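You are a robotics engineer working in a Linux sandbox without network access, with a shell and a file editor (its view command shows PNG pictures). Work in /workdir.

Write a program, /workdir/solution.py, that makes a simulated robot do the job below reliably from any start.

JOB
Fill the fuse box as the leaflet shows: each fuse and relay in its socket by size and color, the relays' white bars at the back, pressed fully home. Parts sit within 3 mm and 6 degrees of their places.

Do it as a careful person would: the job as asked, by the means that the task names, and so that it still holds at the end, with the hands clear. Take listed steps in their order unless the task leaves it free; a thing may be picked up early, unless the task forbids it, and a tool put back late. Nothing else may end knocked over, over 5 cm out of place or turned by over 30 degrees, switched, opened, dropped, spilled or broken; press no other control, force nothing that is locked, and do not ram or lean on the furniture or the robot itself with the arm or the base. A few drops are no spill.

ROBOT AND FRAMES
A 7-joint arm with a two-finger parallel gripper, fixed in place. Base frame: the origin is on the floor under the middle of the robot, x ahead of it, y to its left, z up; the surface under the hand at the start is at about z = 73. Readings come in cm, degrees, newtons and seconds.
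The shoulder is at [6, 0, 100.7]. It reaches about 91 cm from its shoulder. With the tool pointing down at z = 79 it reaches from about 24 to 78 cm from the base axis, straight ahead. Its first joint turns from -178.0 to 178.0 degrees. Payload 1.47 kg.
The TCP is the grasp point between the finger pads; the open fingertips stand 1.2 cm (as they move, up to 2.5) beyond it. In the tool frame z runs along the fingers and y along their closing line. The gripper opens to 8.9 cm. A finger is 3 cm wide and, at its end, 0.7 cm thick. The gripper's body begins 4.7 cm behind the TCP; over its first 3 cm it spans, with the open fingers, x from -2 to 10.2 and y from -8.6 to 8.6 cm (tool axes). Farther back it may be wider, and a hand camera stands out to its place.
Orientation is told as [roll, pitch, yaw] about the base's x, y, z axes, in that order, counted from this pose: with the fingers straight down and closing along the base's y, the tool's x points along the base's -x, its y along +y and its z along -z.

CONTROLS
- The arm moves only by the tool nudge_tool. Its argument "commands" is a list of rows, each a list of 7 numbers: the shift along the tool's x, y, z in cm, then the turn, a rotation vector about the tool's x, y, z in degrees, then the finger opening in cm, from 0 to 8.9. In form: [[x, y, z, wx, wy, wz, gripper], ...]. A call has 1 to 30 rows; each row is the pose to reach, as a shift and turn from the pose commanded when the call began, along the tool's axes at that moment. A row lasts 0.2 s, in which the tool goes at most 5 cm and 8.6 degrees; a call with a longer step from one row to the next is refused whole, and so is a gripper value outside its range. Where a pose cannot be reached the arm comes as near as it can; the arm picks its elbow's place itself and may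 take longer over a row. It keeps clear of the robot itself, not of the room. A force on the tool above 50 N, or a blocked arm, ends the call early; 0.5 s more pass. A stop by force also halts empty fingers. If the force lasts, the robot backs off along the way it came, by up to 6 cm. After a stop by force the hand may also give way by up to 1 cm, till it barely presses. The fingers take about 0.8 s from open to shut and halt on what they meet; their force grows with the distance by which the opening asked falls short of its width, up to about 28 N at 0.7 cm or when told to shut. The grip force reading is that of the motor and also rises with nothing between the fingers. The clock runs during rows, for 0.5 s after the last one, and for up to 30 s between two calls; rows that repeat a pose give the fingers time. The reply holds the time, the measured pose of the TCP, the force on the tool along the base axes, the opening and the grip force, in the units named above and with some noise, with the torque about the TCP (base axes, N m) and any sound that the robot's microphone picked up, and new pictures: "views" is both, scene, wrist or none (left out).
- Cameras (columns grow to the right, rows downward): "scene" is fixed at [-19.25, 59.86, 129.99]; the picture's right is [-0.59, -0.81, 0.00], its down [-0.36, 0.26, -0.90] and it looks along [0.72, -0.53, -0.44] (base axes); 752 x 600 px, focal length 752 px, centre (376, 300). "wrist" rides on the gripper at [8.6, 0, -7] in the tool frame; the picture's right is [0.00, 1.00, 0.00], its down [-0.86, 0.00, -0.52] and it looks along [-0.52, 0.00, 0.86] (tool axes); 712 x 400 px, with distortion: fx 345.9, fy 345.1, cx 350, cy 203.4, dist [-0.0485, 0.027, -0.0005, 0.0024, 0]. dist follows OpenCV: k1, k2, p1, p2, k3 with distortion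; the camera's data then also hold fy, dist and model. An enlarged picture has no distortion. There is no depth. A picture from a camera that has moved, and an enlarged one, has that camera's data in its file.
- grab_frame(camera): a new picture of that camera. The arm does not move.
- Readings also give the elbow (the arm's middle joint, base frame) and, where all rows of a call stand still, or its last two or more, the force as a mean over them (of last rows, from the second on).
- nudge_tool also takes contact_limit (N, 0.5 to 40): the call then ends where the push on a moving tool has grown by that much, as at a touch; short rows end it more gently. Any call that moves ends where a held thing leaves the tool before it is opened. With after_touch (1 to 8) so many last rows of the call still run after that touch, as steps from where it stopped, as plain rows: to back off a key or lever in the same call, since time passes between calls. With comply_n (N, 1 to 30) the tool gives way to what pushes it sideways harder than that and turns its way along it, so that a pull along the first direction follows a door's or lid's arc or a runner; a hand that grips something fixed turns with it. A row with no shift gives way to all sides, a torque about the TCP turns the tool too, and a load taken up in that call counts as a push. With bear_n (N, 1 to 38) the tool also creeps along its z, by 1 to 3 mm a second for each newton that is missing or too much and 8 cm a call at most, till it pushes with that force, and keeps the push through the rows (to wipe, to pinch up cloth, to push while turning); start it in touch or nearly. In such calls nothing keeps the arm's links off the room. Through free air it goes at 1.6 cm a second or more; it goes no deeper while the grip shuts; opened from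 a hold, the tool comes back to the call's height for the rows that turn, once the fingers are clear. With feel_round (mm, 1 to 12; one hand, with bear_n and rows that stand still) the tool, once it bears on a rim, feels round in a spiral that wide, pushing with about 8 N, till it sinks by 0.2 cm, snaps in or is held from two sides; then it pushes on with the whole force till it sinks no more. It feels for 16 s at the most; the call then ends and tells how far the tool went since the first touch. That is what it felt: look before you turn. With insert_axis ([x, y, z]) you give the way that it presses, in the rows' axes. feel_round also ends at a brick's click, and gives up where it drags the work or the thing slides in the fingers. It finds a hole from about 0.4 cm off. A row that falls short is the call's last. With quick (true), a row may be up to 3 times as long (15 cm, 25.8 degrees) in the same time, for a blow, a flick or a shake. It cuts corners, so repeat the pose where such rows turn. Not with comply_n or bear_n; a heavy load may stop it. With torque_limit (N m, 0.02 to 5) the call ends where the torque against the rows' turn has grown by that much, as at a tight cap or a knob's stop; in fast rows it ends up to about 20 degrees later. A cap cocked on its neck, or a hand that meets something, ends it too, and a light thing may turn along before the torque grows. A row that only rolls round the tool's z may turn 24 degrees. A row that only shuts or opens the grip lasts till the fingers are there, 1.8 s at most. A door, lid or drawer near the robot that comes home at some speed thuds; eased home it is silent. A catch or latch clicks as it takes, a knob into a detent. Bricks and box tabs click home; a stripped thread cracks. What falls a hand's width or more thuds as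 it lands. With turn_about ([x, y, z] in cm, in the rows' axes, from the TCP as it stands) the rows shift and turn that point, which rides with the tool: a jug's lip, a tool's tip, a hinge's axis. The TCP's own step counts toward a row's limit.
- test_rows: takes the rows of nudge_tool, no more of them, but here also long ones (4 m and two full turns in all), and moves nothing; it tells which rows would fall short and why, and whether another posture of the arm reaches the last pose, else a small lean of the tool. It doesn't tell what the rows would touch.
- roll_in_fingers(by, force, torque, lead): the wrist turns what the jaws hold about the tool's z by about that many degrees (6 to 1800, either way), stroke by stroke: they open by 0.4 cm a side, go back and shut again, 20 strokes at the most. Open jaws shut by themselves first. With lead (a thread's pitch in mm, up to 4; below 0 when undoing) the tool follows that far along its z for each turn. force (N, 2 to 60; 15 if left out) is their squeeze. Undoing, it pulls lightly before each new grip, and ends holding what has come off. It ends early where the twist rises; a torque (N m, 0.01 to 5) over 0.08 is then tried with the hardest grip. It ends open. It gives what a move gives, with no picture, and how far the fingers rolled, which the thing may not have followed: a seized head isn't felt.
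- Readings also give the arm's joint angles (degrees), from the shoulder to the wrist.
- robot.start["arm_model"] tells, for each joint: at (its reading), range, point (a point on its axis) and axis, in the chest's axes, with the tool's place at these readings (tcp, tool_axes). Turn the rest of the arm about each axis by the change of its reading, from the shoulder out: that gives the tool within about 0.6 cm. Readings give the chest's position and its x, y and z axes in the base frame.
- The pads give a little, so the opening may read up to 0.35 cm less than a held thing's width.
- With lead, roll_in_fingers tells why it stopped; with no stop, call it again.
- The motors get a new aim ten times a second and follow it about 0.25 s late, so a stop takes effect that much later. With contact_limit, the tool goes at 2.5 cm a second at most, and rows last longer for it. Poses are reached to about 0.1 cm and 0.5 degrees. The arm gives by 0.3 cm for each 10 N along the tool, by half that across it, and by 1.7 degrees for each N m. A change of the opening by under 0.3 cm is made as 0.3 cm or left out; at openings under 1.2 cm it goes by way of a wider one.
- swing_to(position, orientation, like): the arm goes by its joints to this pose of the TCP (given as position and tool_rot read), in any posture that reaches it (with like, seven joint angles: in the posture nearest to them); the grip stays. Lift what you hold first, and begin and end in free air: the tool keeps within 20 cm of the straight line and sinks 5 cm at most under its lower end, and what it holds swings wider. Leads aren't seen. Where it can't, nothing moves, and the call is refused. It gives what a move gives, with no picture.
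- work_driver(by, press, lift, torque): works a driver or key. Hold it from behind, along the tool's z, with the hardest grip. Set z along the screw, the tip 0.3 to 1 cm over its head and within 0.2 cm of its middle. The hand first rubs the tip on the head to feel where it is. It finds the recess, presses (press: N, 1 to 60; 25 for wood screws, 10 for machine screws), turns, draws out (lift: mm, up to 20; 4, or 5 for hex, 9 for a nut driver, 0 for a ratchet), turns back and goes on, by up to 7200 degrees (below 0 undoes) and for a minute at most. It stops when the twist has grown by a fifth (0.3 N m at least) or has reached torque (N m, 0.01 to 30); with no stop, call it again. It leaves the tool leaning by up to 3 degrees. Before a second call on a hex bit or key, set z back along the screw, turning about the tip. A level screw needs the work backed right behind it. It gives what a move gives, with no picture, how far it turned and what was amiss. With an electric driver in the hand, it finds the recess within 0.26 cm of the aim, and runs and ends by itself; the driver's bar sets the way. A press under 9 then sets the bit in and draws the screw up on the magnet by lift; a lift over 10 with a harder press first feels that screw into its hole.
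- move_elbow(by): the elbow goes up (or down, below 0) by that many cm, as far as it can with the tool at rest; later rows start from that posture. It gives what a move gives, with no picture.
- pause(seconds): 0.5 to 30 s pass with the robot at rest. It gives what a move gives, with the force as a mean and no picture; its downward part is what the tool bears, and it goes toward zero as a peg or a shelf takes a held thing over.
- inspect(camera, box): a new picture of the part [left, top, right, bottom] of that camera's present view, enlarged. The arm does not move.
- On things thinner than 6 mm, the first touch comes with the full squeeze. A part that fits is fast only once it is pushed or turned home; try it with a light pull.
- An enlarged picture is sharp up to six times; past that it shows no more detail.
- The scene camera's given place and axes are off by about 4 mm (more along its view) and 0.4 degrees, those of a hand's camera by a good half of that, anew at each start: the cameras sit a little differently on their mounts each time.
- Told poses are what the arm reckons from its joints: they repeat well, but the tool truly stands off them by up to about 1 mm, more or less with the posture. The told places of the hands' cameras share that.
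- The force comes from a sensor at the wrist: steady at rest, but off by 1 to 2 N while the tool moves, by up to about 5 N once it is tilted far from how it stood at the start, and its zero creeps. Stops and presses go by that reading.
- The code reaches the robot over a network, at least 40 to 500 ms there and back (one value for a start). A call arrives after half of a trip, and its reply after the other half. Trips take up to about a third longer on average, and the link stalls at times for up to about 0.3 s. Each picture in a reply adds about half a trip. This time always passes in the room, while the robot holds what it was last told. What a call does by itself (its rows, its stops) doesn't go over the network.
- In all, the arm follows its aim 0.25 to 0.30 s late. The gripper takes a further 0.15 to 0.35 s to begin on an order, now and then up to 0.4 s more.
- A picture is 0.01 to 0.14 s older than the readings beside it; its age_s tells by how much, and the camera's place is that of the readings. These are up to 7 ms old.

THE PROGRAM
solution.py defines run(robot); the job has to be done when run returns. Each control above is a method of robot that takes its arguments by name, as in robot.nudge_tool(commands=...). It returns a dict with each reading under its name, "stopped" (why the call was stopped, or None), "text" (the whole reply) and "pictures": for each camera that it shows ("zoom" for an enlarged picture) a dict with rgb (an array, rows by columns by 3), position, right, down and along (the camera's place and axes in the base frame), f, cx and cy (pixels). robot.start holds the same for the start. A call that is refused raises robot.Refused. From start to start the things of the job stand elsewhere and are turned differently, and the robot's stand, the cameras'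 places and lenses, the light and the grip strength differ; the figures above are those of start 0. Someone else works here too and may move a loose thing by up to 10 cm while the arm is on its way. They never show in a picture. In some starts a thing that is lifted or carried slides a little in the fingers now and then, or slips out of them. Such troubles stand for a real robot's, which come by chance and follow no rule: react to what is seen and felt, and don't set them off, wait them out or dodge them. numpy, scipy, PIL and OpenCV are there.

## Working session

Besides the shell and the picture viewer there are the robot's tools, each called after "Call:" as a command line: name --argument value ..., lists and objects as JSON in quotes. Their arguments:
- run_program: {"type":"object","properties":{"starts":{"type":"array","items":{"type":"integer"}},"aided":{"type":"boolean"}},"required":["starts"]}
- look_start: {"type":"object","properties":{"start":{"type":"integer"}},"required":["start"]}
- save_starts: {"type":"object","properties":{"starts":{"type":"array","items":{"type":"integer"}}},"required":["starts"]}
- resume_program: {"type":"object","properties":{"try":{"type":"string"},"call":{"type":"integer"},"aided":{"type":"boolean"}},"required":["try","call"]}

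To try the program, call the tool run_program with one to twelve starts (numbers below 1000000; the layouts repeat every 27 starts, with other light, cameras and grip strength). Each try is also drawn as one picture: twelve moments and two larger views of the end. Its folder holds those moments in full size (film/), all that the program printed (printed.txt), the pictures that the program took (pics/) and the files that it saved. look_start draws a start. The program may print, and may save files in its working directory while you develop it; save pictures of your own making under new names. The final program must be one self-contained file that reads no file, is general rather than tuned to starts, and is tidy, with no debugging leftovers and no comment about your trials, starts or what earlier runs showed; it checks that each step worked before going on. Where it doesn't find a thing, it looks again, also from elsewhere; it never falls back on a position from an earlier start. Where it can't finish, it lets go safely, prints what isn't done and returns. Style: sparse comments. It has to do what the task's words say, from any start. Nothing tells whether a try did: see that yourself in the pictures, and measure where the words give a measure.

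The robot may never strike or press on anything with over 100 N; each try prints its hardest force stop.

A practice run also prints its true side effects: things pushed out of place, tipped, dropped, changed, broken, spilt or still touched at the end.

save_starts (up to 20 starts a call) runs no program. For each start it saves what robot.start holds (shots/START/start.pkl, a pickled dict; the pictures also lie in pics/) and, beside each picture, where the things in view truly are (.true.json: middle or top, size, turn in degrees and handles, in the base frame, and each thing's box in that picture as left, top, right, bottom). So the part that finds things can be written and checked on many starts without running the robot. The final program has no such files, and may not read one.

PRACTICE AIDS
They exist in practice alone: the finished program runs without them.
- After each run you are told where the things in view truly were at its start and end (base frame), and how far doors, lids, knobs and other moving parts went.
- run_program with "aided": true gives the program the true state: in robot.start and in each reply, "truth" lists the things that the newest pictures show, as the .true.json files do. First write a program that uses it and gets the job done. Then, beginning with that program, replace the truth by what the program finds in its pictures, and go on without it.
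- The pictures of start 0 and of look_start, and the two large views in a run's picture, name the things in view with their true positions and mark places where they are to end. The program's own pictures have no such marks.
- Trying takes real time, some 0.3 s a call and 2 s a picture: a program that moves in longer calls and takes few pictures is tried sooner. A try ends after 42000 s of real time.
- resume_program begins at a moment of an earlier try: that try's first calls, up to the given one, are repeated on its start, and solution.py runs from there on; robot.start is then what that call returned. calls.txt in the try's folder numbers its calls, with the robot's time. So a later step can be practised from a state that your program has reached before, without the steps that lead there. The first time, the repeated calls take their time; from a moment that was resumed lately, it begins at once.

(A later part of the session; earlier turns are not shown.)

```bash
cd /workdir && cat src/f_scene.py src/g_plan.py src/h_hand.py
```

```text
# ---------------------------------------------------------------- the scene

def find_leaflet(views, guess, reach):
    """The leaflet's pose within reach of a guess, and how well it matches."""
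    points = grid(np.arange(0.6, 29.5, 1.5), np.arange(-20.25, 21, 1.5), [0])
    drawing = np.zeros(len(points))
    for x, y, a, b, yaw, darkness in PANELS:
        outside = distance(points, [(flat_pose(x, y, 0, yaw), np.array([a, b, 9]) / 2)])
        drawing -= darkness * np.clip(0.5 - outside / 0.8, 0, 1)
    points, best, step = apply(PAGE, points), guess, np.max(reach) / 14
    while True:
        steps = grid(*[np.arange(-r, r + 1e-6, s) for r, s in zip(reach, (0.7 * step, 0.7 * step, 2 * step))])
        poses = best @ pose(turn(Z, steps[:, 2]), steps * (1, 1, 0))
        scores, many = 0, apply(poses, points)
        for view in views:
            image = np.dstack([blur(view.rgb.mean(-1), 1 + step), ~view.cover(view.fingers, 0.3)])
            image[[0, -1]] = image[:, [0, -1]] = 0
            shade, shown = np.moveaxis(view.sample(many, image), -1, 0)
            count = shown.sum(1, keepdims=True) + 1e-6
            a, b = (shown * (v - (shown * v).sum(1, keepdims=True) / count) for v in (shade, drawing))
            scores = scores + (a * b).sum(1) / (norm(a) * norm(b) + 1) * shown.mean(1)
        best, reach, step = poses[scores.argmax()], (step, step, 3 * step), step / 2.1
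        if step < 0.08:
            return scores.max(), best


def tint(rgb):
    """A colour apart from its brightness."""
    logs = np.log(rgb + 0.08)
    return logs - logs.mean(-1, keepdims=True)


def hue(rgb):
    return cv2.cvtColor(np.float32(rgb).reshape(-1, 1, 3), cv2.COLOR_RGB2HSV)[..., 0].reshape(np.shape(rgb)[:-1])


def disc(radius):
    return cv2.getStructuringElement(cv2.MORPH_ELLIPSE, (2 * radius + 1,) * 2)


def crisp(rgb):
    """The pixels on edges that are too sharp for a shadow's."""
    fine, coarse = (np.sqrt(sum((g ** 2).sum(-1) for g in np.gradient(blur(np.log(rgb + 40.0), sigma), axis=(0, 1))))
                    for sigma in (0.8, 2.5))
    return (fine > 0.035) & (fine > 1.6 * coarse)


class Scene:
    """What is known of the things on the table."""

    SCALE, HALF = 4, (50, 80)

    def __init__(self, box, leaflet=None):
        self.box, self.table = box, box[2, 3] - BOX_HEIGHT
        self.leaflet, self.trays, self.parts, self.filled = leaflet, [], [], {}
        self.raster = sheet(shifted(box, -Z * BOX_HEIGHT), self.HALF, self.SCALE)
        self.white = self.top = None

    def seat(self, socket):
        return self.box @ pose(position=socket.place)

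    def missing(self):
        """The sockets for which no part is known."""
        sockets = [socket for socket in SOCKETS if socket not in self.filled]
        for part in self.parts:
            taken = next((socket for socket in sockets if socket.takes(part)), None)
            sockets = [socket for socket in sockets if socket is not taken]
        return sockets

    def missing_kinds(self):
        return list(dict.fromkeys(socket.kind for socket in self.missing()))

    def on_box(self, part):
        return distance(part.middle, grown(placed(self.box, [HOUSING]), 9 * Z)) < 0

    @property
    def surfaces(self):
        return placed(self.box, [PLATE, HOUSING]) + [placed(T, [TRAY])[0] for T in self.trays]

    @property
    def furniture(self):
        stand = [] if self.leaflet is None else placed(self.leaflet, LEAFLET)
        return self.surfaces + placed(self.box, FITTINGS) + stand

    def solids(self, but=None):
        parts = [part for part in self.parts + list(self.filled.values()) if part is not but]
        return self.furniture + [solid for part in parts for solid in part.solids]

    def obstacles(self, but=None):
        return [slab(self.table)] + self.solids(but)

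    def blockers(self, point, but=None):
        return grown(near(point, self.solids(but), 14), -0.08)

    def levels(self, point):
        """The heights on which a part near this point may rest, and whether they have holes."""
        tops = {part.kind.size[2] for part in self.filled.values() if norm((part.middle - point)[:2]) < 3}
        found, covered = [(self.box[2, 3] + top, False) for top in tops], False
        for T, half in self.surfaces[::-1]:
            z = T[2, 3] + half[2]
            outside = distance(np.r_[point[:2], z], [(T, half + 9 * Z)])
            if outside < 2 and not covered:
                found.append((z, bool(z > self.table + 1)))
                covered = outside < -2
        return found + [(self.table, False)] * (not covered)

    def mosaic(self, views, images, points):
        """The mean over the views of their images at the points; the last channel is the weight."""
        total = sum(view.sample(points, image.astype(np.float32)) * view.shows(points)[..., None]
                    for view, image in zip(views, images))
        return total[..., :-1] / np.maximum(total[..., -1:], 0.5), total[..., -1]

    def plan_view(self, views, height):
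        """The colours on a level plane, as seen past the fingers, the box and the leaflet."""
        fixed = placed(self.box, [PLATE, HOUSING]) + placed(self.leaflet, LEAFLET)
        images = [np.dstack([view.rgb, np.ones(view.rgb.shape[:2])]) * ~view.cover(view.fingers + fixed, 0.3)[..., None]
                  for view in views]
        return self.mosaic(views, images, self.raster + Z * height)

    def find_table(self, views):
        colours, seen = self.plan_view(views, 0)
        self.white = np.median(colours[(seen > 0.9) & (norm(self.raster - self.box[:3, 3]) < 26)], 0)
        colours = colours / self.white
        light = (norm(tint(colours)) < 0.08) & (colours.mean(-1) > 0.65)
        labels, count = ndimage.label(cv2.morphologyEx(light.astype(np.uint8), cv2.MORPH_OPEN, disc(8)))
        kept = np.isin(labels, labels[norm(self.raster - self.box[:3, 3]) < 45]) & (labels > 0)
        self.top = cv2.fillConvexPoly(np.zeros(kept.shape, np.uint8), cv2.convexHull(cv2.findNonZero(np.uint8(kept))), 1)

    def find_trays(self, views):
        colours, seen = self.plan_view(views, TRAY_HEIGHT)
        shade = tint(colours / self.white)
        votes = np.float32((norm(shade - TAN) < 0.15) * 1.0 - (norm(shade) < 0.08) * (seen > 0.9)) * self.top
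        inside = distance(sheet(np.eye(4), (15, 15), self.SCALE), [(np.eye(4), TRAY[1])])
        drawing, self.trays = np.float32((inside < 0) * 2.0 - (inside < 1)), []
        templates = {yaw: ndimage.rotate(drawing, yaw, reshape=False, order=1) for yaw in range(0, 180, 2)}
        while True:
            score, offset, yaw = max(((*summit(cv2.matchTemplate(votes, template, cv2.TM_CCORR)), yaw)
                                      for yaw, template in templates.items()), key=lambda item: item[0])
            if score < 0.45 * (inside < 0).sum():
                return
            T = self.box @ flat_pose(*offset / self.SCALE, TRAY_HEIGHT - BOX_HEIGHT, yaw)
            self.trays.append(T)
            votes[distance(self.raster, placed(T, [TRAY])) < 0.5] = -1

    def strange(self, view):
        """The pixels that the known things don't explain, and those that could show something."""
        image = blur(view.rgb, 0.7) / self.white
        shade, light = tint(image), image.mean(-1)
        plate, housing, *trays = self.surfaces
        known = self.solids()[len(self.surfaces):]
        open_ = ~view.cover(known + view.fingers, 0.4)
        pixels = grid(*[np.arange(n) for n in light.shape])[:, ::-1]
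        cells = (apply(inv(self.box), view.on_plane(pixels, self.table))[:, :2] + self.HALF) * self.SCALE
        open_ &= ndimage.map_coordinates(cv2.erode(self.top, disc(5)), cells.T, order=0).reshape(light.shape) > 0
        bare, wide = ~view.cover(self.surfaces, 0.4), ~view.cover([(T, half - (0.3, 0.3, 0)) for T, half in self.surfaces])
        plain = wide & (norm(shade) < 0.11) & (light > 0.42)
        plain |= view.cover([housing], 0.3) & (norm(shade) < 0.16)
        plain |= view.cover(trays, 0.3) & (norm(shade - TAN) < 0.16) & (light > 0.3)
        plain |= view.cover([plate], 0.3) & (np.abs(hue(image) - 47) < 9) & (np.ptp(image, axis=-1) < 0.78) & (light > 0.2)
        odd = cv2.morphologyEx(np.uint8(~plain & open_), cv2.MORPH_OPEN, disc(3)) > 0
        sharp = ndimage.binary_fill_holes(cv2.dilate(np.uint8(crisp(view.rgb) & bare & open_), disc(2)))
        return np.dstack([(odd | sharp) & open_, open_])

    def spots(self, views, least):
        """The places where the views show something unknown, the plainest first."""
        points = self.raster + 0.8 * Z
        for T, half in self.surfaces:
            points[distance(self.raster, [(T, half + Z)]) < 0, 2] = T[2, 3] + half[2] + 0.8
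        odd = blur(self.mosaic(views, [self.strange(view) for view in views], points)[0][..., 0], 0.8 * self.SCALE)
        peaks = (odd > least) & (odd == cv2.dilate(odd, disc(2 * self.SCALE)))
        self.odd = odd  #DEV
        return list(points[peaks][np.argsort(-odd[peaks])])

    def box_spots(self, views):
        """The places on the box where a missing part most likely lies, since a dark one hardly shows."""
        fits, spots = [], []
        for spot in apply(self.box, grid(np.linspace(-8, 8, 6), np.linspace(-9.6, 9.6, 7), [1.2])):
            fits.append(recognise(views, spot, self.missing_kinds(), self.levels(spot), self.blockers(spot)))
        for fit in sorted(fits, key=lambda fit: -fit.evidence):
            if self.has_room(fit) and all(norm(fit.middle - spot) > 1.5 for spot in spots):
                log('  box spot', fit.middle, round(fit.share, 2), round(fit.length))  #DEV
                spots.append(fit.middle)
        return spots[:3]

    def has_room(self, part):
        return clearance(part.T[None], [part.kind.body], self.obstacles())[0] > -0.45

    def identify(self, views, spot, thorough):
        """The part that close-ups show at a spot, if it is a new one."""
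        blockers, levels, kinds = self.blockers(spot), self.levels(spot), [kind for kind, *_ in STEPS]
        part = recognise(views, spot, kinds, levels, blockers)
        fits = []  #DEV
        if thorough and part.share < CLEAR and self.missing():
            fits = [part, recognise(views, np.r_[part.middle[:2], spot[2]], kinds, levels, blockers),
                    recognise(views, spot, self.missing_kinds(), levels, blockers, leaning=True)]
            part = max(fits, key=lambda fit: fit.evidence)
        part = best_turned(views, part, blockers)
        part.colour = colour_of(views, part, self.white, blockers)
        sunk = self.table - corners(part.solids)[:, 2].min()
        if abs(sunk) < 0.2:
            part.T = shifted(part.T, sunk * Z)
        log('  seen', spot, len(views), part.colour, part.kind.name, part.middle, part.T[2, :3], round(part.share, 2), round(part.length), *['%.2f' % f.share for f in fits])  #DEV
        keep('seen', views, part, spot)  #DEV
        return part if part.share > 0.58 and part.evidence > 7 and part.colour and self.has_room(part) else None

    def free_spots(self, part):
        """Two open places on the table within easy reach."""
        spots = self.raster[::6, ::6].reshape(-1, 3)
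        inland = ndimage.distance_transform_edt(self.top)[::6, ::6].ravel() / self.SCALE
        merit = np.minimum(distance(spots, self.solids(part)), 10) + np.interp(inland, (0, 7, 14), (-50, 0, 3))
        merit -= 0.25 * np.abs(norm(spots[:, :2]) - 46) + 0.03 * norm(spots - self.box[:3, 3])
        for _ in range(2):
            spot = spots[merit.argmax()]
            merit[norm(spots - spot) < 12] = -99
            yield spot

    def free_poses(self, part):
        """Sets of poses in which a part can be put down in the open, the handiest first."""
        flat, edgewise = (turn(X, 90) @ turn(Z, rolls) for rolls in ((0, 180), (90, 270)))
        for spot in self.free_spots(part):
            for turns in [turn(Z, (0, 90))] * part.kind.keyed + [flat, edgewise]:
                yield [resting(part.kind, turn(Z, bearing(spot) + yaw) @ R, spot) for R in turns for yaw in (0, 180)]

    def carried_poses(self, part):
        """Poses in the open in which a part rests on the same face as now."""
        R = max(Rotation.create_group("O").as_matrix(), key=lambda R: R[2] @ part.T[2, :3])
        spot = next(self.free_spots(part))
        return [resting(part.kind, turn(Z, yaw) @ R, spot) for yaw in range(0, 360, 90)]


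# ---------------------------------------------------------------- choosing a grasp

RELEASE = 0.55  # how far the fingers open to let go


@dataclass
class Plan:
    """A way to take a part and bring it to a goal."""
    cost: float
    part: Part
    goal: np.ndarray
    grasp: np.ndarray  # the tool's pose in the part's frame
    width: float
    opening: float
    skew: float


@lru_cache(maxsize=None)
def grasps(kind, axis):
    """The grasps that close along one of a part's axes: their width, poses and weakness."""
    closing, half = np.eye(3)[axis], kind.body[1] - 0.1
    width, middle = kind.size[axis] + kind.pin * closing[2], kind.gripped_at(axis)
    face = grid(*[[0] if c else np.linspace(-0.95, 0.95, 20) for c in closing]) * half
    offsets = grid(np.arange(-2.1, 2.2, 0.3), [0], np.arange(-0.9, 2.0, 0.07))
    base, poses, weakness = np.c_[np.roll(closing, -1), closing, np.roll(closing, 1)], [], []
    for angle, flip in itertools.product(range(0, 360, 5), (0, 180)):
        R = turn(closing, angle) @ base @ turn(Z, flip)
        x, _, z = (face @ R).T
        pad = (np.abs(x - offsets[:, :1]) < 1.5) & (z < offsets[:, 2:])
        share, area = pad.mean(1), pad.mean(1) * 4 * half.prod() / half[axis]
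        aside = norm((pad @ face)[:, :2]) / np.maximum(pad.sum(1), 1)
        firm = share > 0.6 if axis == 2 else area > 0.35
        poses.append(pose(R, middle + (offsets[firm] - Z * fingertip(width)) @ R.T))
        weakness.append((2 / np.sqrt(area + 1e-6) + aside + 0.1 * np.abs(offsets[:, 0]) + 2 * closing[2])[firm])
    return width, np.concatenate(poses), np.concatenate(weakness)


def hand_solids(width, opening):
    return finger_solids(opening) + finger_solids(width)[:2] + PALM


def lean(T):
    """The tool's angle from pointing straight down."""
    return np.degrees(np.arccos(np.clip(-T[..., 2, 2], -1, 1)))


def way_up(T):
    """The steepest direction in which the fingers slide along what is between them."""
    return unit(Z - T[..., :3, 1] * T[..., 2:3, 1])


def crowding(poses, solids, obstacles, steepest):
    """A cost for the hand's nearness to things, infinite where it would touch them."""
    costs, upright = np.full(len(poses), np.inf), lean(poses) < steepest
    if upright.any():
        gaps = clearance(poses[upright], solids, near(poses[0, :3, 3], obstacles, 30), 0.6)
        costs[upright] = np.where(gaps > 0.12, 0.15 / np.maximum(gaps, 0.12), np.inf)
    return costs


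def plan_transfer(chain, part, goals, obstacles, failed, skews=(0,), margin=0):
    """The best grasp that suits both the part as it lies and one of the goals, or None.
    It shuns the tool's failed poses, and keeps a margin from the things round the part.
    A skewed grasp meets the part askew by so many degrees and turns it as the fingers shut."""
    plans, kind, around = [], part.kind, obstacles[:1] + grown(obstacles[1:], margin)
    for axis, skew in itertools.product(np.flatnonzero(np.abs(part.T[2, :3]) < 0.7), skews):
        width, G, weakness = grasps(kind, axis)
        R = turn(part.T[2, :3], skew)
        across = (corners(kind.solids) - kind.middle) @ R[:, axis]
        centred = kind.middle + R[:, axis] * (across.max() + across.min()) / 2
        G = pose(R, centred - R @ kind.gripped_at(axis)) @ G
        openings = np.ptp(across) + np.array([1.2, 0.6])
        taking = np.array([crowding(part.T @ G, hand_solids(width, o), around, 72) for o in openings])
        taking += [[0], [0.5]] + weakness + lean(part.T @ G) / 60 + bool(skew) * (2 + abs(skew) / 10)
        usable = np.isfinite(taking.min(0))
        G, openings, taking = G[usable], openings[taking.argmin(0)[usable]], taking.min(0)[usable]
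        for goal in goals:
            if abs(goal[2, axis]) < 0.1 and (not skew or goal[2, :3] @ part.T[2, :3] > 0.8):
                tools = goal @ G
                costs = taking + crowding(tools, hand_solids(width, width + RELEASE), obstacles, 62) + lean(tools) / 25
                order = np.argsort(costs)[:np.isfinite(costs).sum()]
                firsts = np.unique(G[order, :3, :3].reshape(-1, 9), axis=0, return_index=True)[1]
                plans += [Plan(costs[i], part, goal, G[i], width, openings[i], skew) for i in order[firsts]]
    if not plans:
        return None
    tools = np.array([(part.T @ plan.grasp, plan.goal @ plan.grasp) for plan in plans])
    strain = chain.strain(np.array([tools, shifted(tools, way_up(tools) * [[4], [6]])])).max(0).sum(1)
    for T in failed:
        strain += ((angle_between(tools, T) < 20) & (norm(tools[..., :3, 3] - T[:3, 3]) < 2)) @ (4, 0.5)
    for rise in (1, 2, 4):
        raised = shifted(tools[:, 0], rise * way_up(tools[:, 0]))
        for opening in {plan.opening for plan in plans}:
            these = np.flatnonzero([plan.opening == opening for plan in plans])
            strain[these[clearance(raised[these], hand_solids(opening, opening), around) < 0.1]] = np.inf
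    for plan, extra in zip(plans, strain):
        plan.cost += extra
    best = min(plans, key=lambda plan: plan.cost)
    return best if np.isfinite(best.cost) else None


def plan_drag(chain, part, obstacles):
    """A pose for the shut fingertips on a hemmed-in part, and the slide that gives it most room."""
    heights = corners(part.solids)[:, 2]
    walls = [s for s in near(part.middle, obstacles, 15) if corners([s])[:, 2].max() > heights.min() + 0.3]
    lengths = np.arange(1, 7, 0.5)
    slides = (turn(Z, np.arange(0, 360, 15)) @ X)[:, None] * lengths[:, None]
    gaps = clearance(shifted(part.T, slides.reshape(-1, 3)), part.kind.solids, walls, 2.5).reshape(-1, len(lengths))
    merit = gaps + 6 * np.minimum(np.minimum.accumulate(gaps, 1), 0) - 0.15 * lengths
    merit -= 0.3 * np.maximum(norm((part.middle + slides)[..., :2]) - 82, 0)
    top = np.r_[part.middle[:2], corners(part.solids[:1])[:, 2].max()]
    tools = np.array([pose(turn(Z, yaw) @ turn(Y, 180 + tilt), top) @ pose(position=(aside, 0, -fingertip(0)))
                      for yaw in range(0, 360, 15) for tilt, aside in ((0, 0), (0, -1), (0, 1), (25, 1.5), (55, 1.5))])
    strain = chain.strain(np.array([tools, shifted(tools, 4 * way_up(tools))])).max(0)
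    strain += 0.5 * norm((tools[:, :3, 3] - top)[:, :2]) + lean(tools) / 15
    for slide in slides.reshape(-1, 3)[np.argsort(-merit.ravel())[:60]]:
        costs = strain + sum(crowding(shifted(tools, by), hand_solids(0, 0), obstacles, 90)
                             for by in np.linspace(0, slide, 5))
        if np.isfinite(costs.min()):
            return tools[costs.argmin()], slide
    raise Trouble("the fingers find no room at the part")


# ---------------------------------------------------------------- moving about

class Hand(Arm):
    """The arm among the things of a scene, with what it holds."""

    def __init__(self, robot):
        super().__init__(robot)
        self.scene = None
        self.held = None  # a Part, told in the tool's frame

    def solids(self):
        return hand_solids(self.gap, self.gap) + (self.held.solids if self.held else [])

    def obstacles(self):
        """What to keep clear of, with an allowance for things that lie about unseen."""
        return [slab(self.scene.table + 1.2)] + self.scene.solids() if self.scene else [slab(TABLE_GUESS + 12)]

    def room(self, q, most=2.5):
        """The least gap between the arm and the things, in each posture."""
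        links = distance(self.chain.links(q), self.obstacles()).min(1) - 4.5
        return np.minimum(links, clearance(self.chain.forward(q)[0], self.solids(), self.obstacles(), most))

    def can_swing(self, a, b):
        q = np.linspace(a, b, 6 + int(np.abs(b - a).max() * 20))
        path, gaps = self.chain.forward(q)[0][:, :3, 3], self.room(q)
        stray = norm(path[:, None] - np.linspace(path[0], path[-1], 20)).min(1).max()
        return (stray < 17 and path[:, 2].min() > path[[0, -1], 2].min() - 4
                and gaps.min() > min(2.0, gaps[0] - 0.2, max(gaps[-1] - 0.2, 0.6)))

    def choices(self, goals):
        """The best posture for each goal, and its cost from here."""
        q, costs = self.chain.postures(goals)
        costs = costs + 0.3 * np.abs(q - self.q).max(-1)
        return q[np.arange(len(q)), costs.argmin(1)], costs.min(1)

    def route(self, goal, q):
        """The postures by way of which the arm gets to the goal clear of everything."""
        ends, postures = np.array([self.T, goal]), np.array([self.q, q])
        if self.can_swing(*postures):
            return []
        for rise, back in ((4, 0), (9, 0), (9, 0.12), (16, 0), (16, 0.2), (24, 0.1), (24, 0.3)):
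            away = shifted(ends, Z * rise - back * ends[:, :3, 3] * (1, 1, 0))
            a, b = self.chain.solve(away, postures)[0]
            for vias in ([a], [b], *(list(np.linspace(a, b, count)) for count in (2, 3, 5, 9))):
                legs = zip([self.q] + vias, vias + [q])
                if self.room(np.array(vias)).min() > 2.2 and all(self.can_swing(*leg) for leg in legs):
                    return vias
        raise Trouble("no clear way leads there")

    def advance(self, q, goal=None, halvings=3):
        """Swings to a posture. A swing that is refused is halved, and in the end taken as a line."""
        goal = self.chain.forward(q[None])[0][0] if goal is None else goal
        clear = self.can_swing(self.q, q)
        if not (clear and self.swing(goal, q)):
            if halvings and np.abs(q - self.q).max() > 0.3:
                self.advance((self.q + q) / 2, None, halvings - 1)
                self.advance(q, goal, halvings - 1)
            elif clear:
                log('   by line')  #DEV
                self.line(goal, contact_limit=8)
            else:
                raise Trouble("the way is not clear")
        if np.abs(self.q - q).max() > .35: log('   posture differs', np.degrees(q).round(), np.degrees(self.q).round())  #DEV
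        if self.room(self.q[None])[0] < 1.5 or norm(self.force) > 5.5: log('   CLOSE', self.robot.n, self.position, self.room(self.q[None]), self.force)  #DEV
        self.check_hold()
        if self.stopped:
            raise Trouble(f"the arm was stopped: {self.stopped}")

    def travel(self, goal, q=None):
        if q is None:
            (q,), (cost,) = self.choices(goal[None])
            if not np.isfinite(cost):
                raise Trouble("a place is out of reach")
        for via in self.route(goal, q):
            self.advance(via)
        self.advance(q, goal)
        self.rest()

    def above(self, T, opening):
        """The pose over T at which the hand and its load are well clear of everything."""
        solids = hand_solids(opening, opening) + (self.held.solids if self.held else [])
        poses = shifted(T, np.arange(3.5, 12)[:, None] * way_up(T))
        gaps = clearance(poses, solids, self.obstacles(), 2.0)
        return poses[np.where(np.isfinite(self.chain.strain(poses)), gaps, -9).argmax()]

    def rise(self):
        if clearance(self.T[None], self.solids(), self.obstacles(), 2.0)[0] < 1.9:
            self.line(self.above(self.T, self.gap), step=1.5)

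    def check_hold(self):
        if self.held and self.gap < 0.5:
            self.held = None
            raise Trouble("the part slipped out of the fingers")

    def let_go(self):
        self.grip(self.gap + RELEASE)
        part, self.held = replace(self.held, T=self.T @ self.held.T), None
        return part

    def viewpoints(self, point, directions, reach, rolls=range(0, 360, 45)):
        """For each direction from the point, the best pose and posture to see it from, and a cost."""
        cameras = []
        for direction, roll in itertools.product(directions, rolls):
            right = unit(np.cross(X, direction))
            R = np.c_[right, np.cross(right, direction), -direction] @ turn(Z, -roll) @ turn(X, -8)
            cameras.append(pose(R, point + reach * direction))
        tools = np.array(cameras) @ inv(self.mount)
        q, costs = self.choices(tools)
        costs[self.room(q) < 2.4] = np.inf
        best = costs.reshape(len(directions), -1).argmin(1) + len(rolls) * np.arange(len(directions))
        return tools[best], q[best], costs[best]

    def look_at(self, point, direction, reach, rolls=range(0, 360, 45)):
        """Brings the camera as nearly as it can to that side of the point."""
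        directions = np.r_[[unit(direction)], SIDES]
        tools, q, costs = self.viewpoints(point, directions, reach, rolls)
        best = (costs + 8 * norm(directions - directions[0])).argmin()
        if not np.isfinite(costs[best]):
            raise Trouble("a place can't be looked at")
        self.travel(tools[best], q[best])

    def go_round(self, point, count=3, reach=22):
        """Brings the camera to several sides of the point, and yields at each."""
        tools, q, costs = self.viewpoints(point, SIDES, reach)
        eyes, blockers = point + reach * SIDES, self.scene.furniture
        costs += 2 * np.mean([hidden(eyes, np.tile(point + offset, (len(eyes), 1)), blockers)
                              for offset in (X, -X, Y, -Y)], 0) / 0.25
        sets = np.array(list(itertools.combinations(range(len(SIDES)), count)))
        spread = norm(SIDES[sets] - np.roll(SIDES[sets], 1, 1)).min(1)
        chosen = [i for i in sets[(np.minimum(costs, 50)[sets].mean(1) - 5 * spread).argmin()] if costs[i] < 50]
        while chosen:
            i = min(chosen, key=lambda i: np.abs(q[i] - self.q).max())
            chosen.remove(i)
            self.travel(tools[i], q[i])
            yield

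    def settle(self, goal, point, within):
        """Corrects the tool until a point of its frame is where the goal would put it."""
        for _ in range(5):
            miss = apply(goal, point) - apply(self.T, point)
            log('     settle', miss, angle_between(goal, self.T).round(2))  #DEV
            if norm(miss * (1, 1, 0.5)) < within and angle_between(goal, self.T) < 0.8:
                return
            if angle_between(goal, self.T) < 0.8:
                self.shift(0.8 * miss, settle=1)
            else:
                self.line(goal, settle=1)
            self.check_hold()


SIDES = np.array([Z] + [turn(Z, yaw) @ turn(Y, tilt) @ Z for tilt in (18, 35) for yaw in range(0, 360, 30)])
```

```bash
cd /workdir && cat src/i_job.py dev/recorder.py
```

```text
# ---------------------------------------------------------------- the job

HALF_IN = 0.45  # how far a part stands out of its socket before it is pressed
DEAREST = 11  # the cost of a grasp beyond which the part is first laid ready


class Job:
    def __init__(self, robot):
        self.hand, self.scene = Hand(robot), None
        self.setbacks = (Trouble, robot.Refused, ValueError)
        self.home, self.surveys = self.hand.T, 0
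        self.failed = []  # the tool's poses that did not work for the socket at hand

    # ---- looking

    def sight_box(self, point):
        self.hand.look_at(point, Z - 0.3 * X, 42, (0,))
        found = find_box(self.hand.picture(), point[2])  #DEV
        log('sight', found[0], found[1][:3, 3])  #DEV
        return found  #DEV
        return find_box(self.hand.picture(), point[2])

    def locate_box(self):
        hand = self.hand
        hand.grip(0)
        for x, y in itertools.product((64, 48), (0, 25, -25)):
            box = self.sight_box(np.array([x, y, TABLE_GUESS + BOX_HEIGHT]))[1]
            score, box = self.sight_box(np.clip(box[:3, 3], (40, -40, 0), (72, 40, 99)))
            if score > 0.33:
                break
        else:
            raise Trouble("the fuse box was not found")
        hand.scene = self.scene = Scene(box)
        self.locate_leaflet()
        views = []
        for aside, x, y, roll in ((-13, 0.2, 0, 0), (0, 0.5, 0, 0), (13, 0.2, 0, 0), (0, 0, 1, 90),
                                  (0, -0.7, 0, 0), (0, 0, -1, -90)):
            hand.look_at(apply(box, aside * Y), np.array([x, y, 1]), 24 if aside else 20, [roll])
            views.append(hand.picture())
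        for reach in (0.8, 0.3):
            box, hand.lens = calibrate(views, box, hand.lens, reach)
        log('box', box[:3, 3], yaw_of(box), hand.lens)  #DEV
        hand.scene = self.scene = Scene(box, self.scene.leaflet)

    def locate_leaflet(self):
        hand, scene = self.hand, self.scene
        guess, views = scene.box @ pose(position=(22, 0, -BOX_HEIGHT)), []
        for y in (-8, 8, 25, -25):
            hand.look_at(apply(guess, (0, y, 5)), np.array([-0.7, y / 40, 1]), 40, (0, 180))
            views.append(hand.picture())
            if len(views) > 1:
                score, scene.leaflet = find_leaflet(views, guess, (14, 35, 35))
                log('leaflet', score, scene.leaflet[:3, 3], yaw_of(scene.leaflet))  #DEV
                if score > 1.0:
                    return
        raise Trouble("the leaflet was not found")

    def survey(self, known=()):
        """Looks over the whole table, from other places each time, and finds every loose part.
        The known parts are taken on trust where something still shows at their places."""
        hand, scene, views = self.hand, self.scene, []
        hand.grip(0)
        if self.surveys:
            self.locate_leaflet()
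        aside = 4 * turn(Z, 137 * self.surveys) @ X * (self.surveys > 0)
        self.surveys += 1
        for x, tilt, way in ((14, -0.35, 1), (-3, -0.1, -1), (-22, 0, 1)):
            for y in (-40, -15, 15, 40)[::way]:
                with suppress(Trouble):
                    hand.look_at(apply(scene.box, (x, y, -BOX_HEIGHT)) + aside, Z + tilt * X, 32, (0, 180))
                    views.append(hand.picture())
        if len(views) < 4:
            raise Trouble("the table could not be looked over")
        scene.leaflet = find_leaflet(views, scene.leaflet, (1.5, 1.5, 3))[1]
        scene.find_table(views)
        scene.find_trays(views)
        scene.parts, tried = [], []
        spots = scene.spots(views, 0.12)
        scene.parts = [part for part in known
                       if scene.has_room(part) and any(norm((spot - part.middle)[:2]) < 1.3 for spot in spots)]
        log(' survey', hand.robot.n, len(known), len(scene.parts), len(spots), [T[:2, 3] for T in scene.trays])  #DEV
        self.search(lambda: scene.spots(views, 0.12), tried)
        if scene.missing():
            spots = scene.box_spots(self.box_views())
            self.search(lambda: spots, [])
        self.search(lambda: scene.spots(views, 0.04), tried)

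    def search(self, candidates, tried):
        """Examines the likeliest spots, neighbours together, until no part is missing."""
        scene = self.scene
        while scene.missing() and len(tried) < 50:
            spots = [spot for spot in candidates() if all(norm(spot - other) > 1 for other in tried)]
            spots = spots[:len(scene.missing())]
            if not spots:
                return
            tried += spots
            while spots:
                spots.sort(key=lambda spot: norm(spot - self.hand.position))
                group = [spot for spot in spots if norm(spot - spots[0]) < 13]
                spots = [spot for spot in spots if norm(spot - group[0]) >= 13]
                with suppress(Trouble):
                    self.examine(group)

    def box_views(self):
        return [self.hand.picture() for _ in self.hand.go_round(self.scene.box[:3, 3], reach=25)]

    def examine(self, spots):
        """Takes close-ups of the spots from several sides and notes the parts that they show."""
        hand, scene, views, found = self.hand, self.scene, [[] for _ in spots], []
        for _ in hand.go_round(np.mean(spots, 0), reach=22 if len(spots) == 1 else 27):
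            camera = hand.camera_at(hand.T)
            for spot, own in zip(spots, views):
                if camera.shows(spot, 30) and not hidden(camera.eye, spot[None], grown(camera.fingers, 0.6))[0]:
                    own.append(hand.close_up(spot, 4.0))
        for spot, own in zip(spots, views):
            part = scene.identify(own, spot, len(spots) == 1) if len(own) >= min(len(spots), 2) else None
            if part and (len(spots) == 1 or part.share > CLEAR and top_seen(own, part)):
                scene.parts.append(part)
                found.append(part)
            elif len(spots) > 1:
                found += self.examine([spot])
        return found

    def held_pose(self):
        """Measures how the part sits in the fingers."""
        hand, part = self.hand, self.hand.held
        views = [hand.close_up(apply(hand.T @ part.T, Z * 0.7), 3.4)]
        fit = fit_part(views, part.kind, hand.T @ part.T, [], FINE, (0.1, 2))
        first = fit  #DEV
        if fit.share < 0.84:
            fit = best_slid(views, part, hand.T, fit)
        log('   held', (inv(hand.T @ part.T) @ fit.T)[:3, 3], Rotation.from_matrix((inv(hand.T @ part.T) @ fit.T)[:3, :3]).as_rotvec(degrees=True), round(fit.share, 2), round(fit.length, 1), 'SLID %.2f' % first.share if fit is not first else '')  #DEV
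        keep('held', views, fit, hand.T @ part.T)  #DEV
        if fit.share > 0.45:
            part.T = inv(hand.T) @ fit.T

    def box_error(self):
        """How far the box seems to stand from its known place, in the arm's present posture."""
        hand, scene = self.hand, self.scene
        view = hand.picture()
        parts = [solid for part in scene.filled.values() for solid in part.solids[:1]]
        parts += placed(hand.T, hand.held.solids)
        places, pixels = sight_sockets(view, scene.box, [s for s in SOCKETS if s not in scene.filled], 0.3, parts)
        points = apply(scene.box, places)

        def misfit(shift):
            return np.r_[((view.project(points + shift) - pixels) * view.depth(points)[:, None] / view.f).ravel(), 0.15 * shift]

        shift = least_squares(misfit, np.zeros(3), loss="soft_l1", f_scale=0.02).x
        log('   box error', shift, len(places), np.abs(misfit(shift)).mean().round(3))  #DEV
        return shift

    # ---- handling

    def plan(self, part, goals, but=None, **options):
        return plan_transfer(self.hand.chain, part, goals, self.scene.obstacles(but or part), self.failed, **options)

    def entries(self, socket):
        seat = self.scene.seat(socket)
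        return [seat @ flat_pose(0, 0, HALF_IN, yaw) for yaw in ((0,) if socket.kind.keyed else (0, 180))]

    def pick(self, plan):
        hand, scene, part = self.hand, self.scene, plan.part
        goal = part.T @ plan.grasp
        log(' pick', self.hand.robot.n, part.colour, part.kind.name, part.middle, 'cost %.1f width %.1f open %.1f skew %d lean %.0f -> %.0f' % (plan.cost, plan.width, plan.opening, plan.skew, lean(goal), lean(plan.goal @ plan.grasp)))  #DEV
        hover = hand.above(goal, plan.opening)
        self.failed.append(goal)
        hand.travel(hover)
        hand.grip(plan.opening)
        scene.parts.remove(part)
        views = [hand.close_up(part.middle, 3.5)]
        fit = fit_part(views, part.kind, part.T, scene.blockers(part.middle), (0.2, *FINE), (0.1, 2))
        log('   hover', fit.middle - part.middle, angle_between(fit.T, part.T).round(1), round(fit.share, 2), round(fit.length, 1))  #DEV
        keep('hover', views, fit, part.T)  #DEV
        if fit.length < 2:
            fit = part
        elif fit.share < 0.45 or norm(fit.middle - part.middle) > 0.3:
            raise Trouble("the part is no longer where it was")
        goal = shifted(goal, (fit.middle - part.middle) * (1, 1, 0))
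        hand.line(goal, step=0.5, settle=1, contact_limit=6)
        if norm(hand.position - goal[:3, 3]) > 0.35:
            log('   stop', hand.position - goal[:3, 3], hand.force)  #DEV
            raise Trouble("the hand met something on its way down")
        hand.settle(goal, Z * 2.4, 0.08)
        hand.grip(0)
        log('   gap', hand.gap, hand.force)  #DEV
        if not plan.width - 0.35 < hand.gap < (plan.opening - 0.3 if plan.skew else plan.width + 0.2):
            hand.grip(plan.opening)
            raise Trouble("the fingers did not close on the part")
        self.failed.pop()
        hand.held = replace(part, T=inv(hand.T) @ shifted(part.T, fit.middle - part.middle))
        hand.held.T = squared(hand.held)
        hand.line(hover, step=1.0)
        hand.check_hold()

    def put_down(self, goal):
        hand = self.hand
        hand.travel(hand.above(goal @ inv(hand.held.T), hand.gap))
        self.held_pose()
        hand.line(shifted(goal, -0.05 * Z) @ inv(hand.held.T), step=0.4, contact_limit=5)
        hand.check_hold()
        part = hand.let_go()
        self.find_again(part)

    def find_again(self, part):
        """Withdraws from a part that has been moved, and sees how it lies now."""
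        self.scene.parts.append(part)
        self.hand.rise()
        self.hand.grip(0)
        self.scene.parts.remove(part)
        if not self.examine([part.middle]):
            raise Trouble("the part is not where it was put")

    def drag(self, part):
        """Slides a part into the open under the shut fingertips."""
        hand = self.hand
        tool, slide = plan_drag(hand.chain, part, self.scene.obstacles(part))
        log(' drag', hand.robot.n, part.middle, slide)  #DEV
        hand.grip(0)
        hand.travel(hand.above(tool, 0))
        hand.line(shifted(tool, -0.5 * Z), step=0.25, contact_limit=6)
        log('   on it', hand.position - tool[:3, 3], hand.force)  #DEV
        hand.shift(-0.12 * Z)
        log('   on it', hand.position - tool[:3, 3], hand.force)  #DEV
        hand.shift(slide, step=0.4, contact_limit=14)
        log('   dragged', hand.position - tool[:3, 3], hand.force)  #DEV
        self.scene.parts.remove(part)
        self.find_again(replace(part, T=shifted(part.T, (hand.position - tool[:3, 3]) * (1, 1, 0))))

    def clearings(self, part):
        """The ways to put a part down in the open, the handiest first."""
        for goals in self.scene.free_poses(part):
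            while plan := self.plan(part, goals):
                yield plan
                goals = [goal for goal in goals if goal is not plan.goal]

    def lay_ready(self, part, socket):
        """Moves a part to a free place, turned so that it can be taken to its socket."""
        scene, fallback = self.scene, None
        for plan in self.clearings(part):
            fallback = fallback or plan
            onward = self.plan(replace(part, T=plan.goal), self.entries(socket), part, margin=0.8)
            if onward and onward.cost < DEAREST - 0.5:
                break
        else:
            plan = fallback
        if not plan or plan.cost > 9:
            plan = self.plan(part, scene.carried_poses(part), skews=range(-45, 46, 15)) or plan
        if not plan:
            return self.drag(part)
        self.pick(plan)
        self.put_down(plan.goal)

    def insert(self, socket, entry):
        """Puts the held part's blades into the socket and lets go."""
        hand, scene, tips = self.hand, self.scene, -Z * socket.kind.pin

        def tool_at(height):
            return shifted(entry, error + Z * (height + socket.kind.pin - HALF_IN)) @ inv(hand.held.T)

        def depth():
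            return scene.box[2, 3] - apply(hand.T @ hand.held.T, tips)[2]

        def tell(what):  #DEV
            E = inv(shifted(scene.seat(socket), error)) @ hand.T @ hand.held.T  #DEV
            log('   ' + what, hand.robot.n, apply(E, tips), Rotation.from_matrix(entry[:3, :3].T @ (hand.T @ hand.held.T)[:3, :3]).as_rotvec(degrees=True), hand.force, hand.stopped, hand.heard)  #DEV

        error = np.zeros(3)
        hand.travel(hand.above(tool_at(0), hand.gap))
        error = self.box_error()
        for _ in range(3):
            self.held_pose()
            if clearance((entry @ inv(hand.held.T))[None], hand_solids(hand.gap, hand.gap), scene.obstacles())[0] < -0.15:
                raise Trouble("the part has slid in the fingers")
            hand.line(tool_at(0.3), step=0.5, settle=1, contact_limit=8)
            hand.check_hold()
            self.held_pose()
            hand.settle(tool_at(0.2), apply(hand.held.T, tips), 0.035)
            tell('over')  #DEV
            hand.shift(-Z * (0.2 + socket.kind.pin - HALF_IN), step=0.12, contact_limit=5)
            hand.check_hold()
            tell('down')  #DEV
            if depth() < 0.35:
                hand.rows(np.zeros((3, 6)), bear_n=10, feel_round=3, insert_axis=(-hand.T[2, :3]).tolist())
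                hand.check_hold()
                tell('felt')  #DEV
            if depth() > 0.35:
                scene.filled[socket] = replace(hand.let_go(), T=entry)
                return hand.rise()
            hand.shift(1.5 * Z, step=0.5)
            hand.check_hold()
        self.failed.append(tool_at(0))
        raise Trouble("the blades did not find the socket")

    def press(self, socket):
        """Presses a part home with the shut fingertips, and feels how high it stands."""
        hand, scene, part = self.hand, self.scene, self.scene.filled[socket]

        def proud():
            return hand.position[2] - tool[2, 3]

        hand.grip(0)
        top = Z * (socket.kind.size[2] + fingertip(0))
        tools = scene.seat(socket) @ pose(turn(Z, (0, 90, 180, 270)) @ turn(Y, 180), top)
        costs = hand.choices(tools)[1] + crowding(tools, hand.solids(), scene.obstacles(part), 90)
        tool = tools[(costs + (0, 1, 0, 1)).argmin()]
        hand.travel(shifted(tool, 3 * Z))
        hand.line(shifted(tool, 1.4 * Z), settle=1)
        hand.settle(shifted(tool, 1.4 * Z), Z * 2.4, 0.08)
        hand.line(shifted(tool, -0.6 * Z), step=0.25, contact_limit=5)
        log('   touch', hand.position - tool[:3, 3], hand.force)  #DEV
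        for force in (14, 22, 30, 38, 38) if -0.25 < proud() < 0.95 else ():
            hand.rows(np.zeros((8, 6)), bear_n=force, comply_n=3)
            log('   press', hand.robot.n, hand.position - tool[:3, 3], hand.force, hand.heard, hand.stopped)  #DEV
            if force > 20 and proud() < 0.06:
                break
        home = abs(proud()) < 0.25
        hand.shift(3.5 * Z, step=1.0)
        if not home:
            del scene.filled[socket]
            raise Trouble("the part did not go home")
        part.T = pose(part.T[:3, :3], scene.seat(socket)[:3, 3])

    def free_hand(self):
        """Lays down what the hand holds, in the open if it can get there, and withdraws."""
        hand = self.hand
        with suppress(*self.setbacks):
            hand.rise()
            if hand.held:
                spot = next(self.scene.free_spots(None))
                R = turn(Z, bearing(spot) - bearing(hand.position)) @ (hand.T @ hand.held.T)[:3, :3]
                self.put_down(resting(hand.held.kind, R, spot))
        with suppress(*self.setbacks):
            if hand.held:
                hand.shift(Z * (self.scene.table - hand.position[2]), step=0.5, contact_limit=6)
                hand.let_go()
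            hand.shift(5 * way_up(hand.T))

    # ---- the steps

    def fill(self, socket):
        for _ in range(5):
            parts = [part for part in self.scene.parts if socket.takes(part)]
            parts = [part for part in parts if self.scene.on_box(part)] or parts
            if not parts:
                raise Trouble("no such part was found")
            plans = [plan for part in parts if (plan := self.plan(part, self.entries(socket)))]
            plan = min(plans, key=lambda plan: plan.cost, default=None)
            if plan and plan.cost < DEAREST:
                self.pick(plan)
                self.insert(socket, plan.goal)
                return self.press(socket)
            self.lay_ready(parts[-1], socket)
        raise Trouble("the part could not be turned the right way")

    def attempt(self, step, socket):
        """Does a step; after a setback, frees the hand and looks everything over again."""
        log('SOCKET', socket, 'call', self.hand.robot.n, 'time', clock())  #DEV
        state(self)  #DEV
        try:
            step(socket)
        except self.setbacks as trouble:
            print(f"{socket}: {trouble}")
            log('TROUBLE', self.hand.robot.n, trouble, trace(trouble))  #DEV
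            self.free_hand()
            with suppress(*self.setbacks):
                self.survey([part for part in self.scene.parts if part.share > CLEAR and not socket.takes(part)])

    def doubtful(self):
        """The filled sockets whose parts don't show at their seats."""
        scene, views = self.scene, self.box_views()
        for socket, part in list(scene.filled.items()):
            seated = pose(part.T[:3, :3], scene.seat(socket)[:3, 3])
            fit = fit_part(views, part.kind, seated, scene.blockers(part.middle, part), ROUGH, (0.3, 2))
            log('  check', socket, fit.T[:3, 3] - seated[:3, 3], angle_between(fit.T, seated).round(1), round(fit.share, 2), round(fit.length))  #DEV
            if fit.share < 0.5 or norm(fit.T[:3, 3] - seated[:3, 3]) > 0.25 or part.T[2, 3] > seated[2, 3] + 0.1:
                yield socket

    def work(self):
        for _ in range(3):
            with suppress(*self.setbacks):
                self.locate_box()
                self.survey()
                break
        else:
            raise Trouble("the fuse box, its leaflet and the table could not be made out")
        for tries in (7, 3, 2):
            for socket in SOCKETS:
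                self.failed = []
                for _ in range(tries):
                    if socket not in self.scene.filled:
                        self.attempt(self.fill, socket)
            for socket in self.doubtful():
                self.attempt(self.press, socket)
            if len(self.scene.filled) == len(SOCKETS):
                return


def run(robot):
    robot = Rec(robot)  #DEV
    job = Job(robot)
    try:
        job.work()
    except job.setbacks as trouble:
        print(f"Stopped: {trouble}")
    job.free_hand()
    with suppress(*job.setbacks):
        job.hand.travel(job.home)
    empty = [str(socket) for socket in SOCKETS if not job.scene or socket not in job.scene.filled]
    print("Not done: " + ", ".join(empty) if empty else "Every socket is filled.")


# ---- dev: recorder
import pickle as _pk, time as _time
_LOG = []
def log(*a):
    if not _LOG: _LOG.append(open('log.txt', 'w')); np.set_printoptions(precision=2, suppress=True, linewidth=200)
    print(*a, file=_LOG[0], flush=True)
class Rec:
    def __init__(s, robot):
        s.robot, s.start, s.Refused, s.n, s.tag = robot, robot.start, robot.Refused, 0, ''
        s.f = open('calls.pkl', 'wb'); s.put('start', {}, robot.start)
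    def put(s, name, k, r):
        r = dict(r); r['pictures'] = {c: {a: b for a, b in p.items() if a != 'rgb'} for c, p in r.get('pictures', {}).items()}
        s.last = r
        _pk.dump((s.n, name, k, r, s.tag), s.f); s.f.flush()
    def __getattr__(s, name):
        def call(**k):
            s.n += 1
            try:
                r = getattr(s.robot, name)(**k)
            except s.Refused as e:
                s.put(name, k, {'refused': str(e)}); log('   REFUSED', s.n, name, str(e)[:100]); raise
            for p in r.get('pictures', {}).values(): p['n'] = s.n
            s.put(name, k, r); return r
        return call
_T0 = _time.time(); _KEEP = []
def clock(): import resource; return round(_time.time() - _T0), round(_time.process_time()), resource.getrusage(0).ru_maxrss // 1024
def keep(what, views, part, extra=None):
    if not _KEEP: _KEEP.append(open('keep.pkl', 'wb'))
    _pk.dump((what, [(v.told.get('n'), v.T, v.fingers) for v in views], part.kind.name, part.T, part.share, part.length, part.colour, extra), _KEEP[0]); _KEEP[0].flush()
def trace(e):
    import traceback
    return '' if isinstance(e, Trouble) else traceback.format_exc()
class suppress(suppress):
    def __exit__(s, t, e, tb):
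        if e is not None: log('  SUPPRESSED', repr(e), trace(e))
        return super().__exit__(t, e, tb)
_STATE = []
def state(job):
    if not _STATE: _STATE.append(open('state.pkl', 'wb'))
    s = job.scene
    _pk.dump((job.hand.robot.n, s.box, s.leaflet, s.trays, np.packbits(s.top), s.white, job.hand.lens, job.surveys, [(p.kind.name, p.T, p.colour) for p in s.parts], [(SOCKETS.index(k), p.T) for k, p in s.filled.items()]), _STATE[0]); _STATE[0].flush()
def restore(job, st):
    KS = {k.name: k for k, *_ in STEPS}
    s = job.scene = job.hand.scene = Scene(st[1], st[2]); s.trays, s.white, job.hand.lens, job.surveys = st[3], st[5], st[6], st[7]
    s.top = np.unpackbits(st[4])[:s.raster[..., 0].size].reshape(s.raster.shape[:2])
    s.parts = [Part(KS[k], T, 1, 1, c) for k, T, c in st[8]]
    s.filled = {SOCKETS[i]: Part(SOCKETS[i].kind, T, 1, 1, SOCKETS[i].colour) for i, T in st[9]}
_work = Job.work
def _work2(self):
    _work(self)
    s = self.scene; log('END', self.hand.robot.n, clock())
    self.survey(); state(self)
    log('END leaflet', s.leaflet[:2, 3], round(yaw_of(s.leaflet), 1), 'first', _FIRST[0][:2, 3], round(yaw_of(_FIRST[0]), 1), 'trays', [T[:2, 3] for T in s.trays], 'first', [T[:2, 3] for T in _FIRST[1]])
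Job.work = _work2
_FIRST = []
_state = state
def state(job):
    if not _FIRST: _FIRST.extend([job.scene.leaflet, job.scene.trays])
    _state(job)
```

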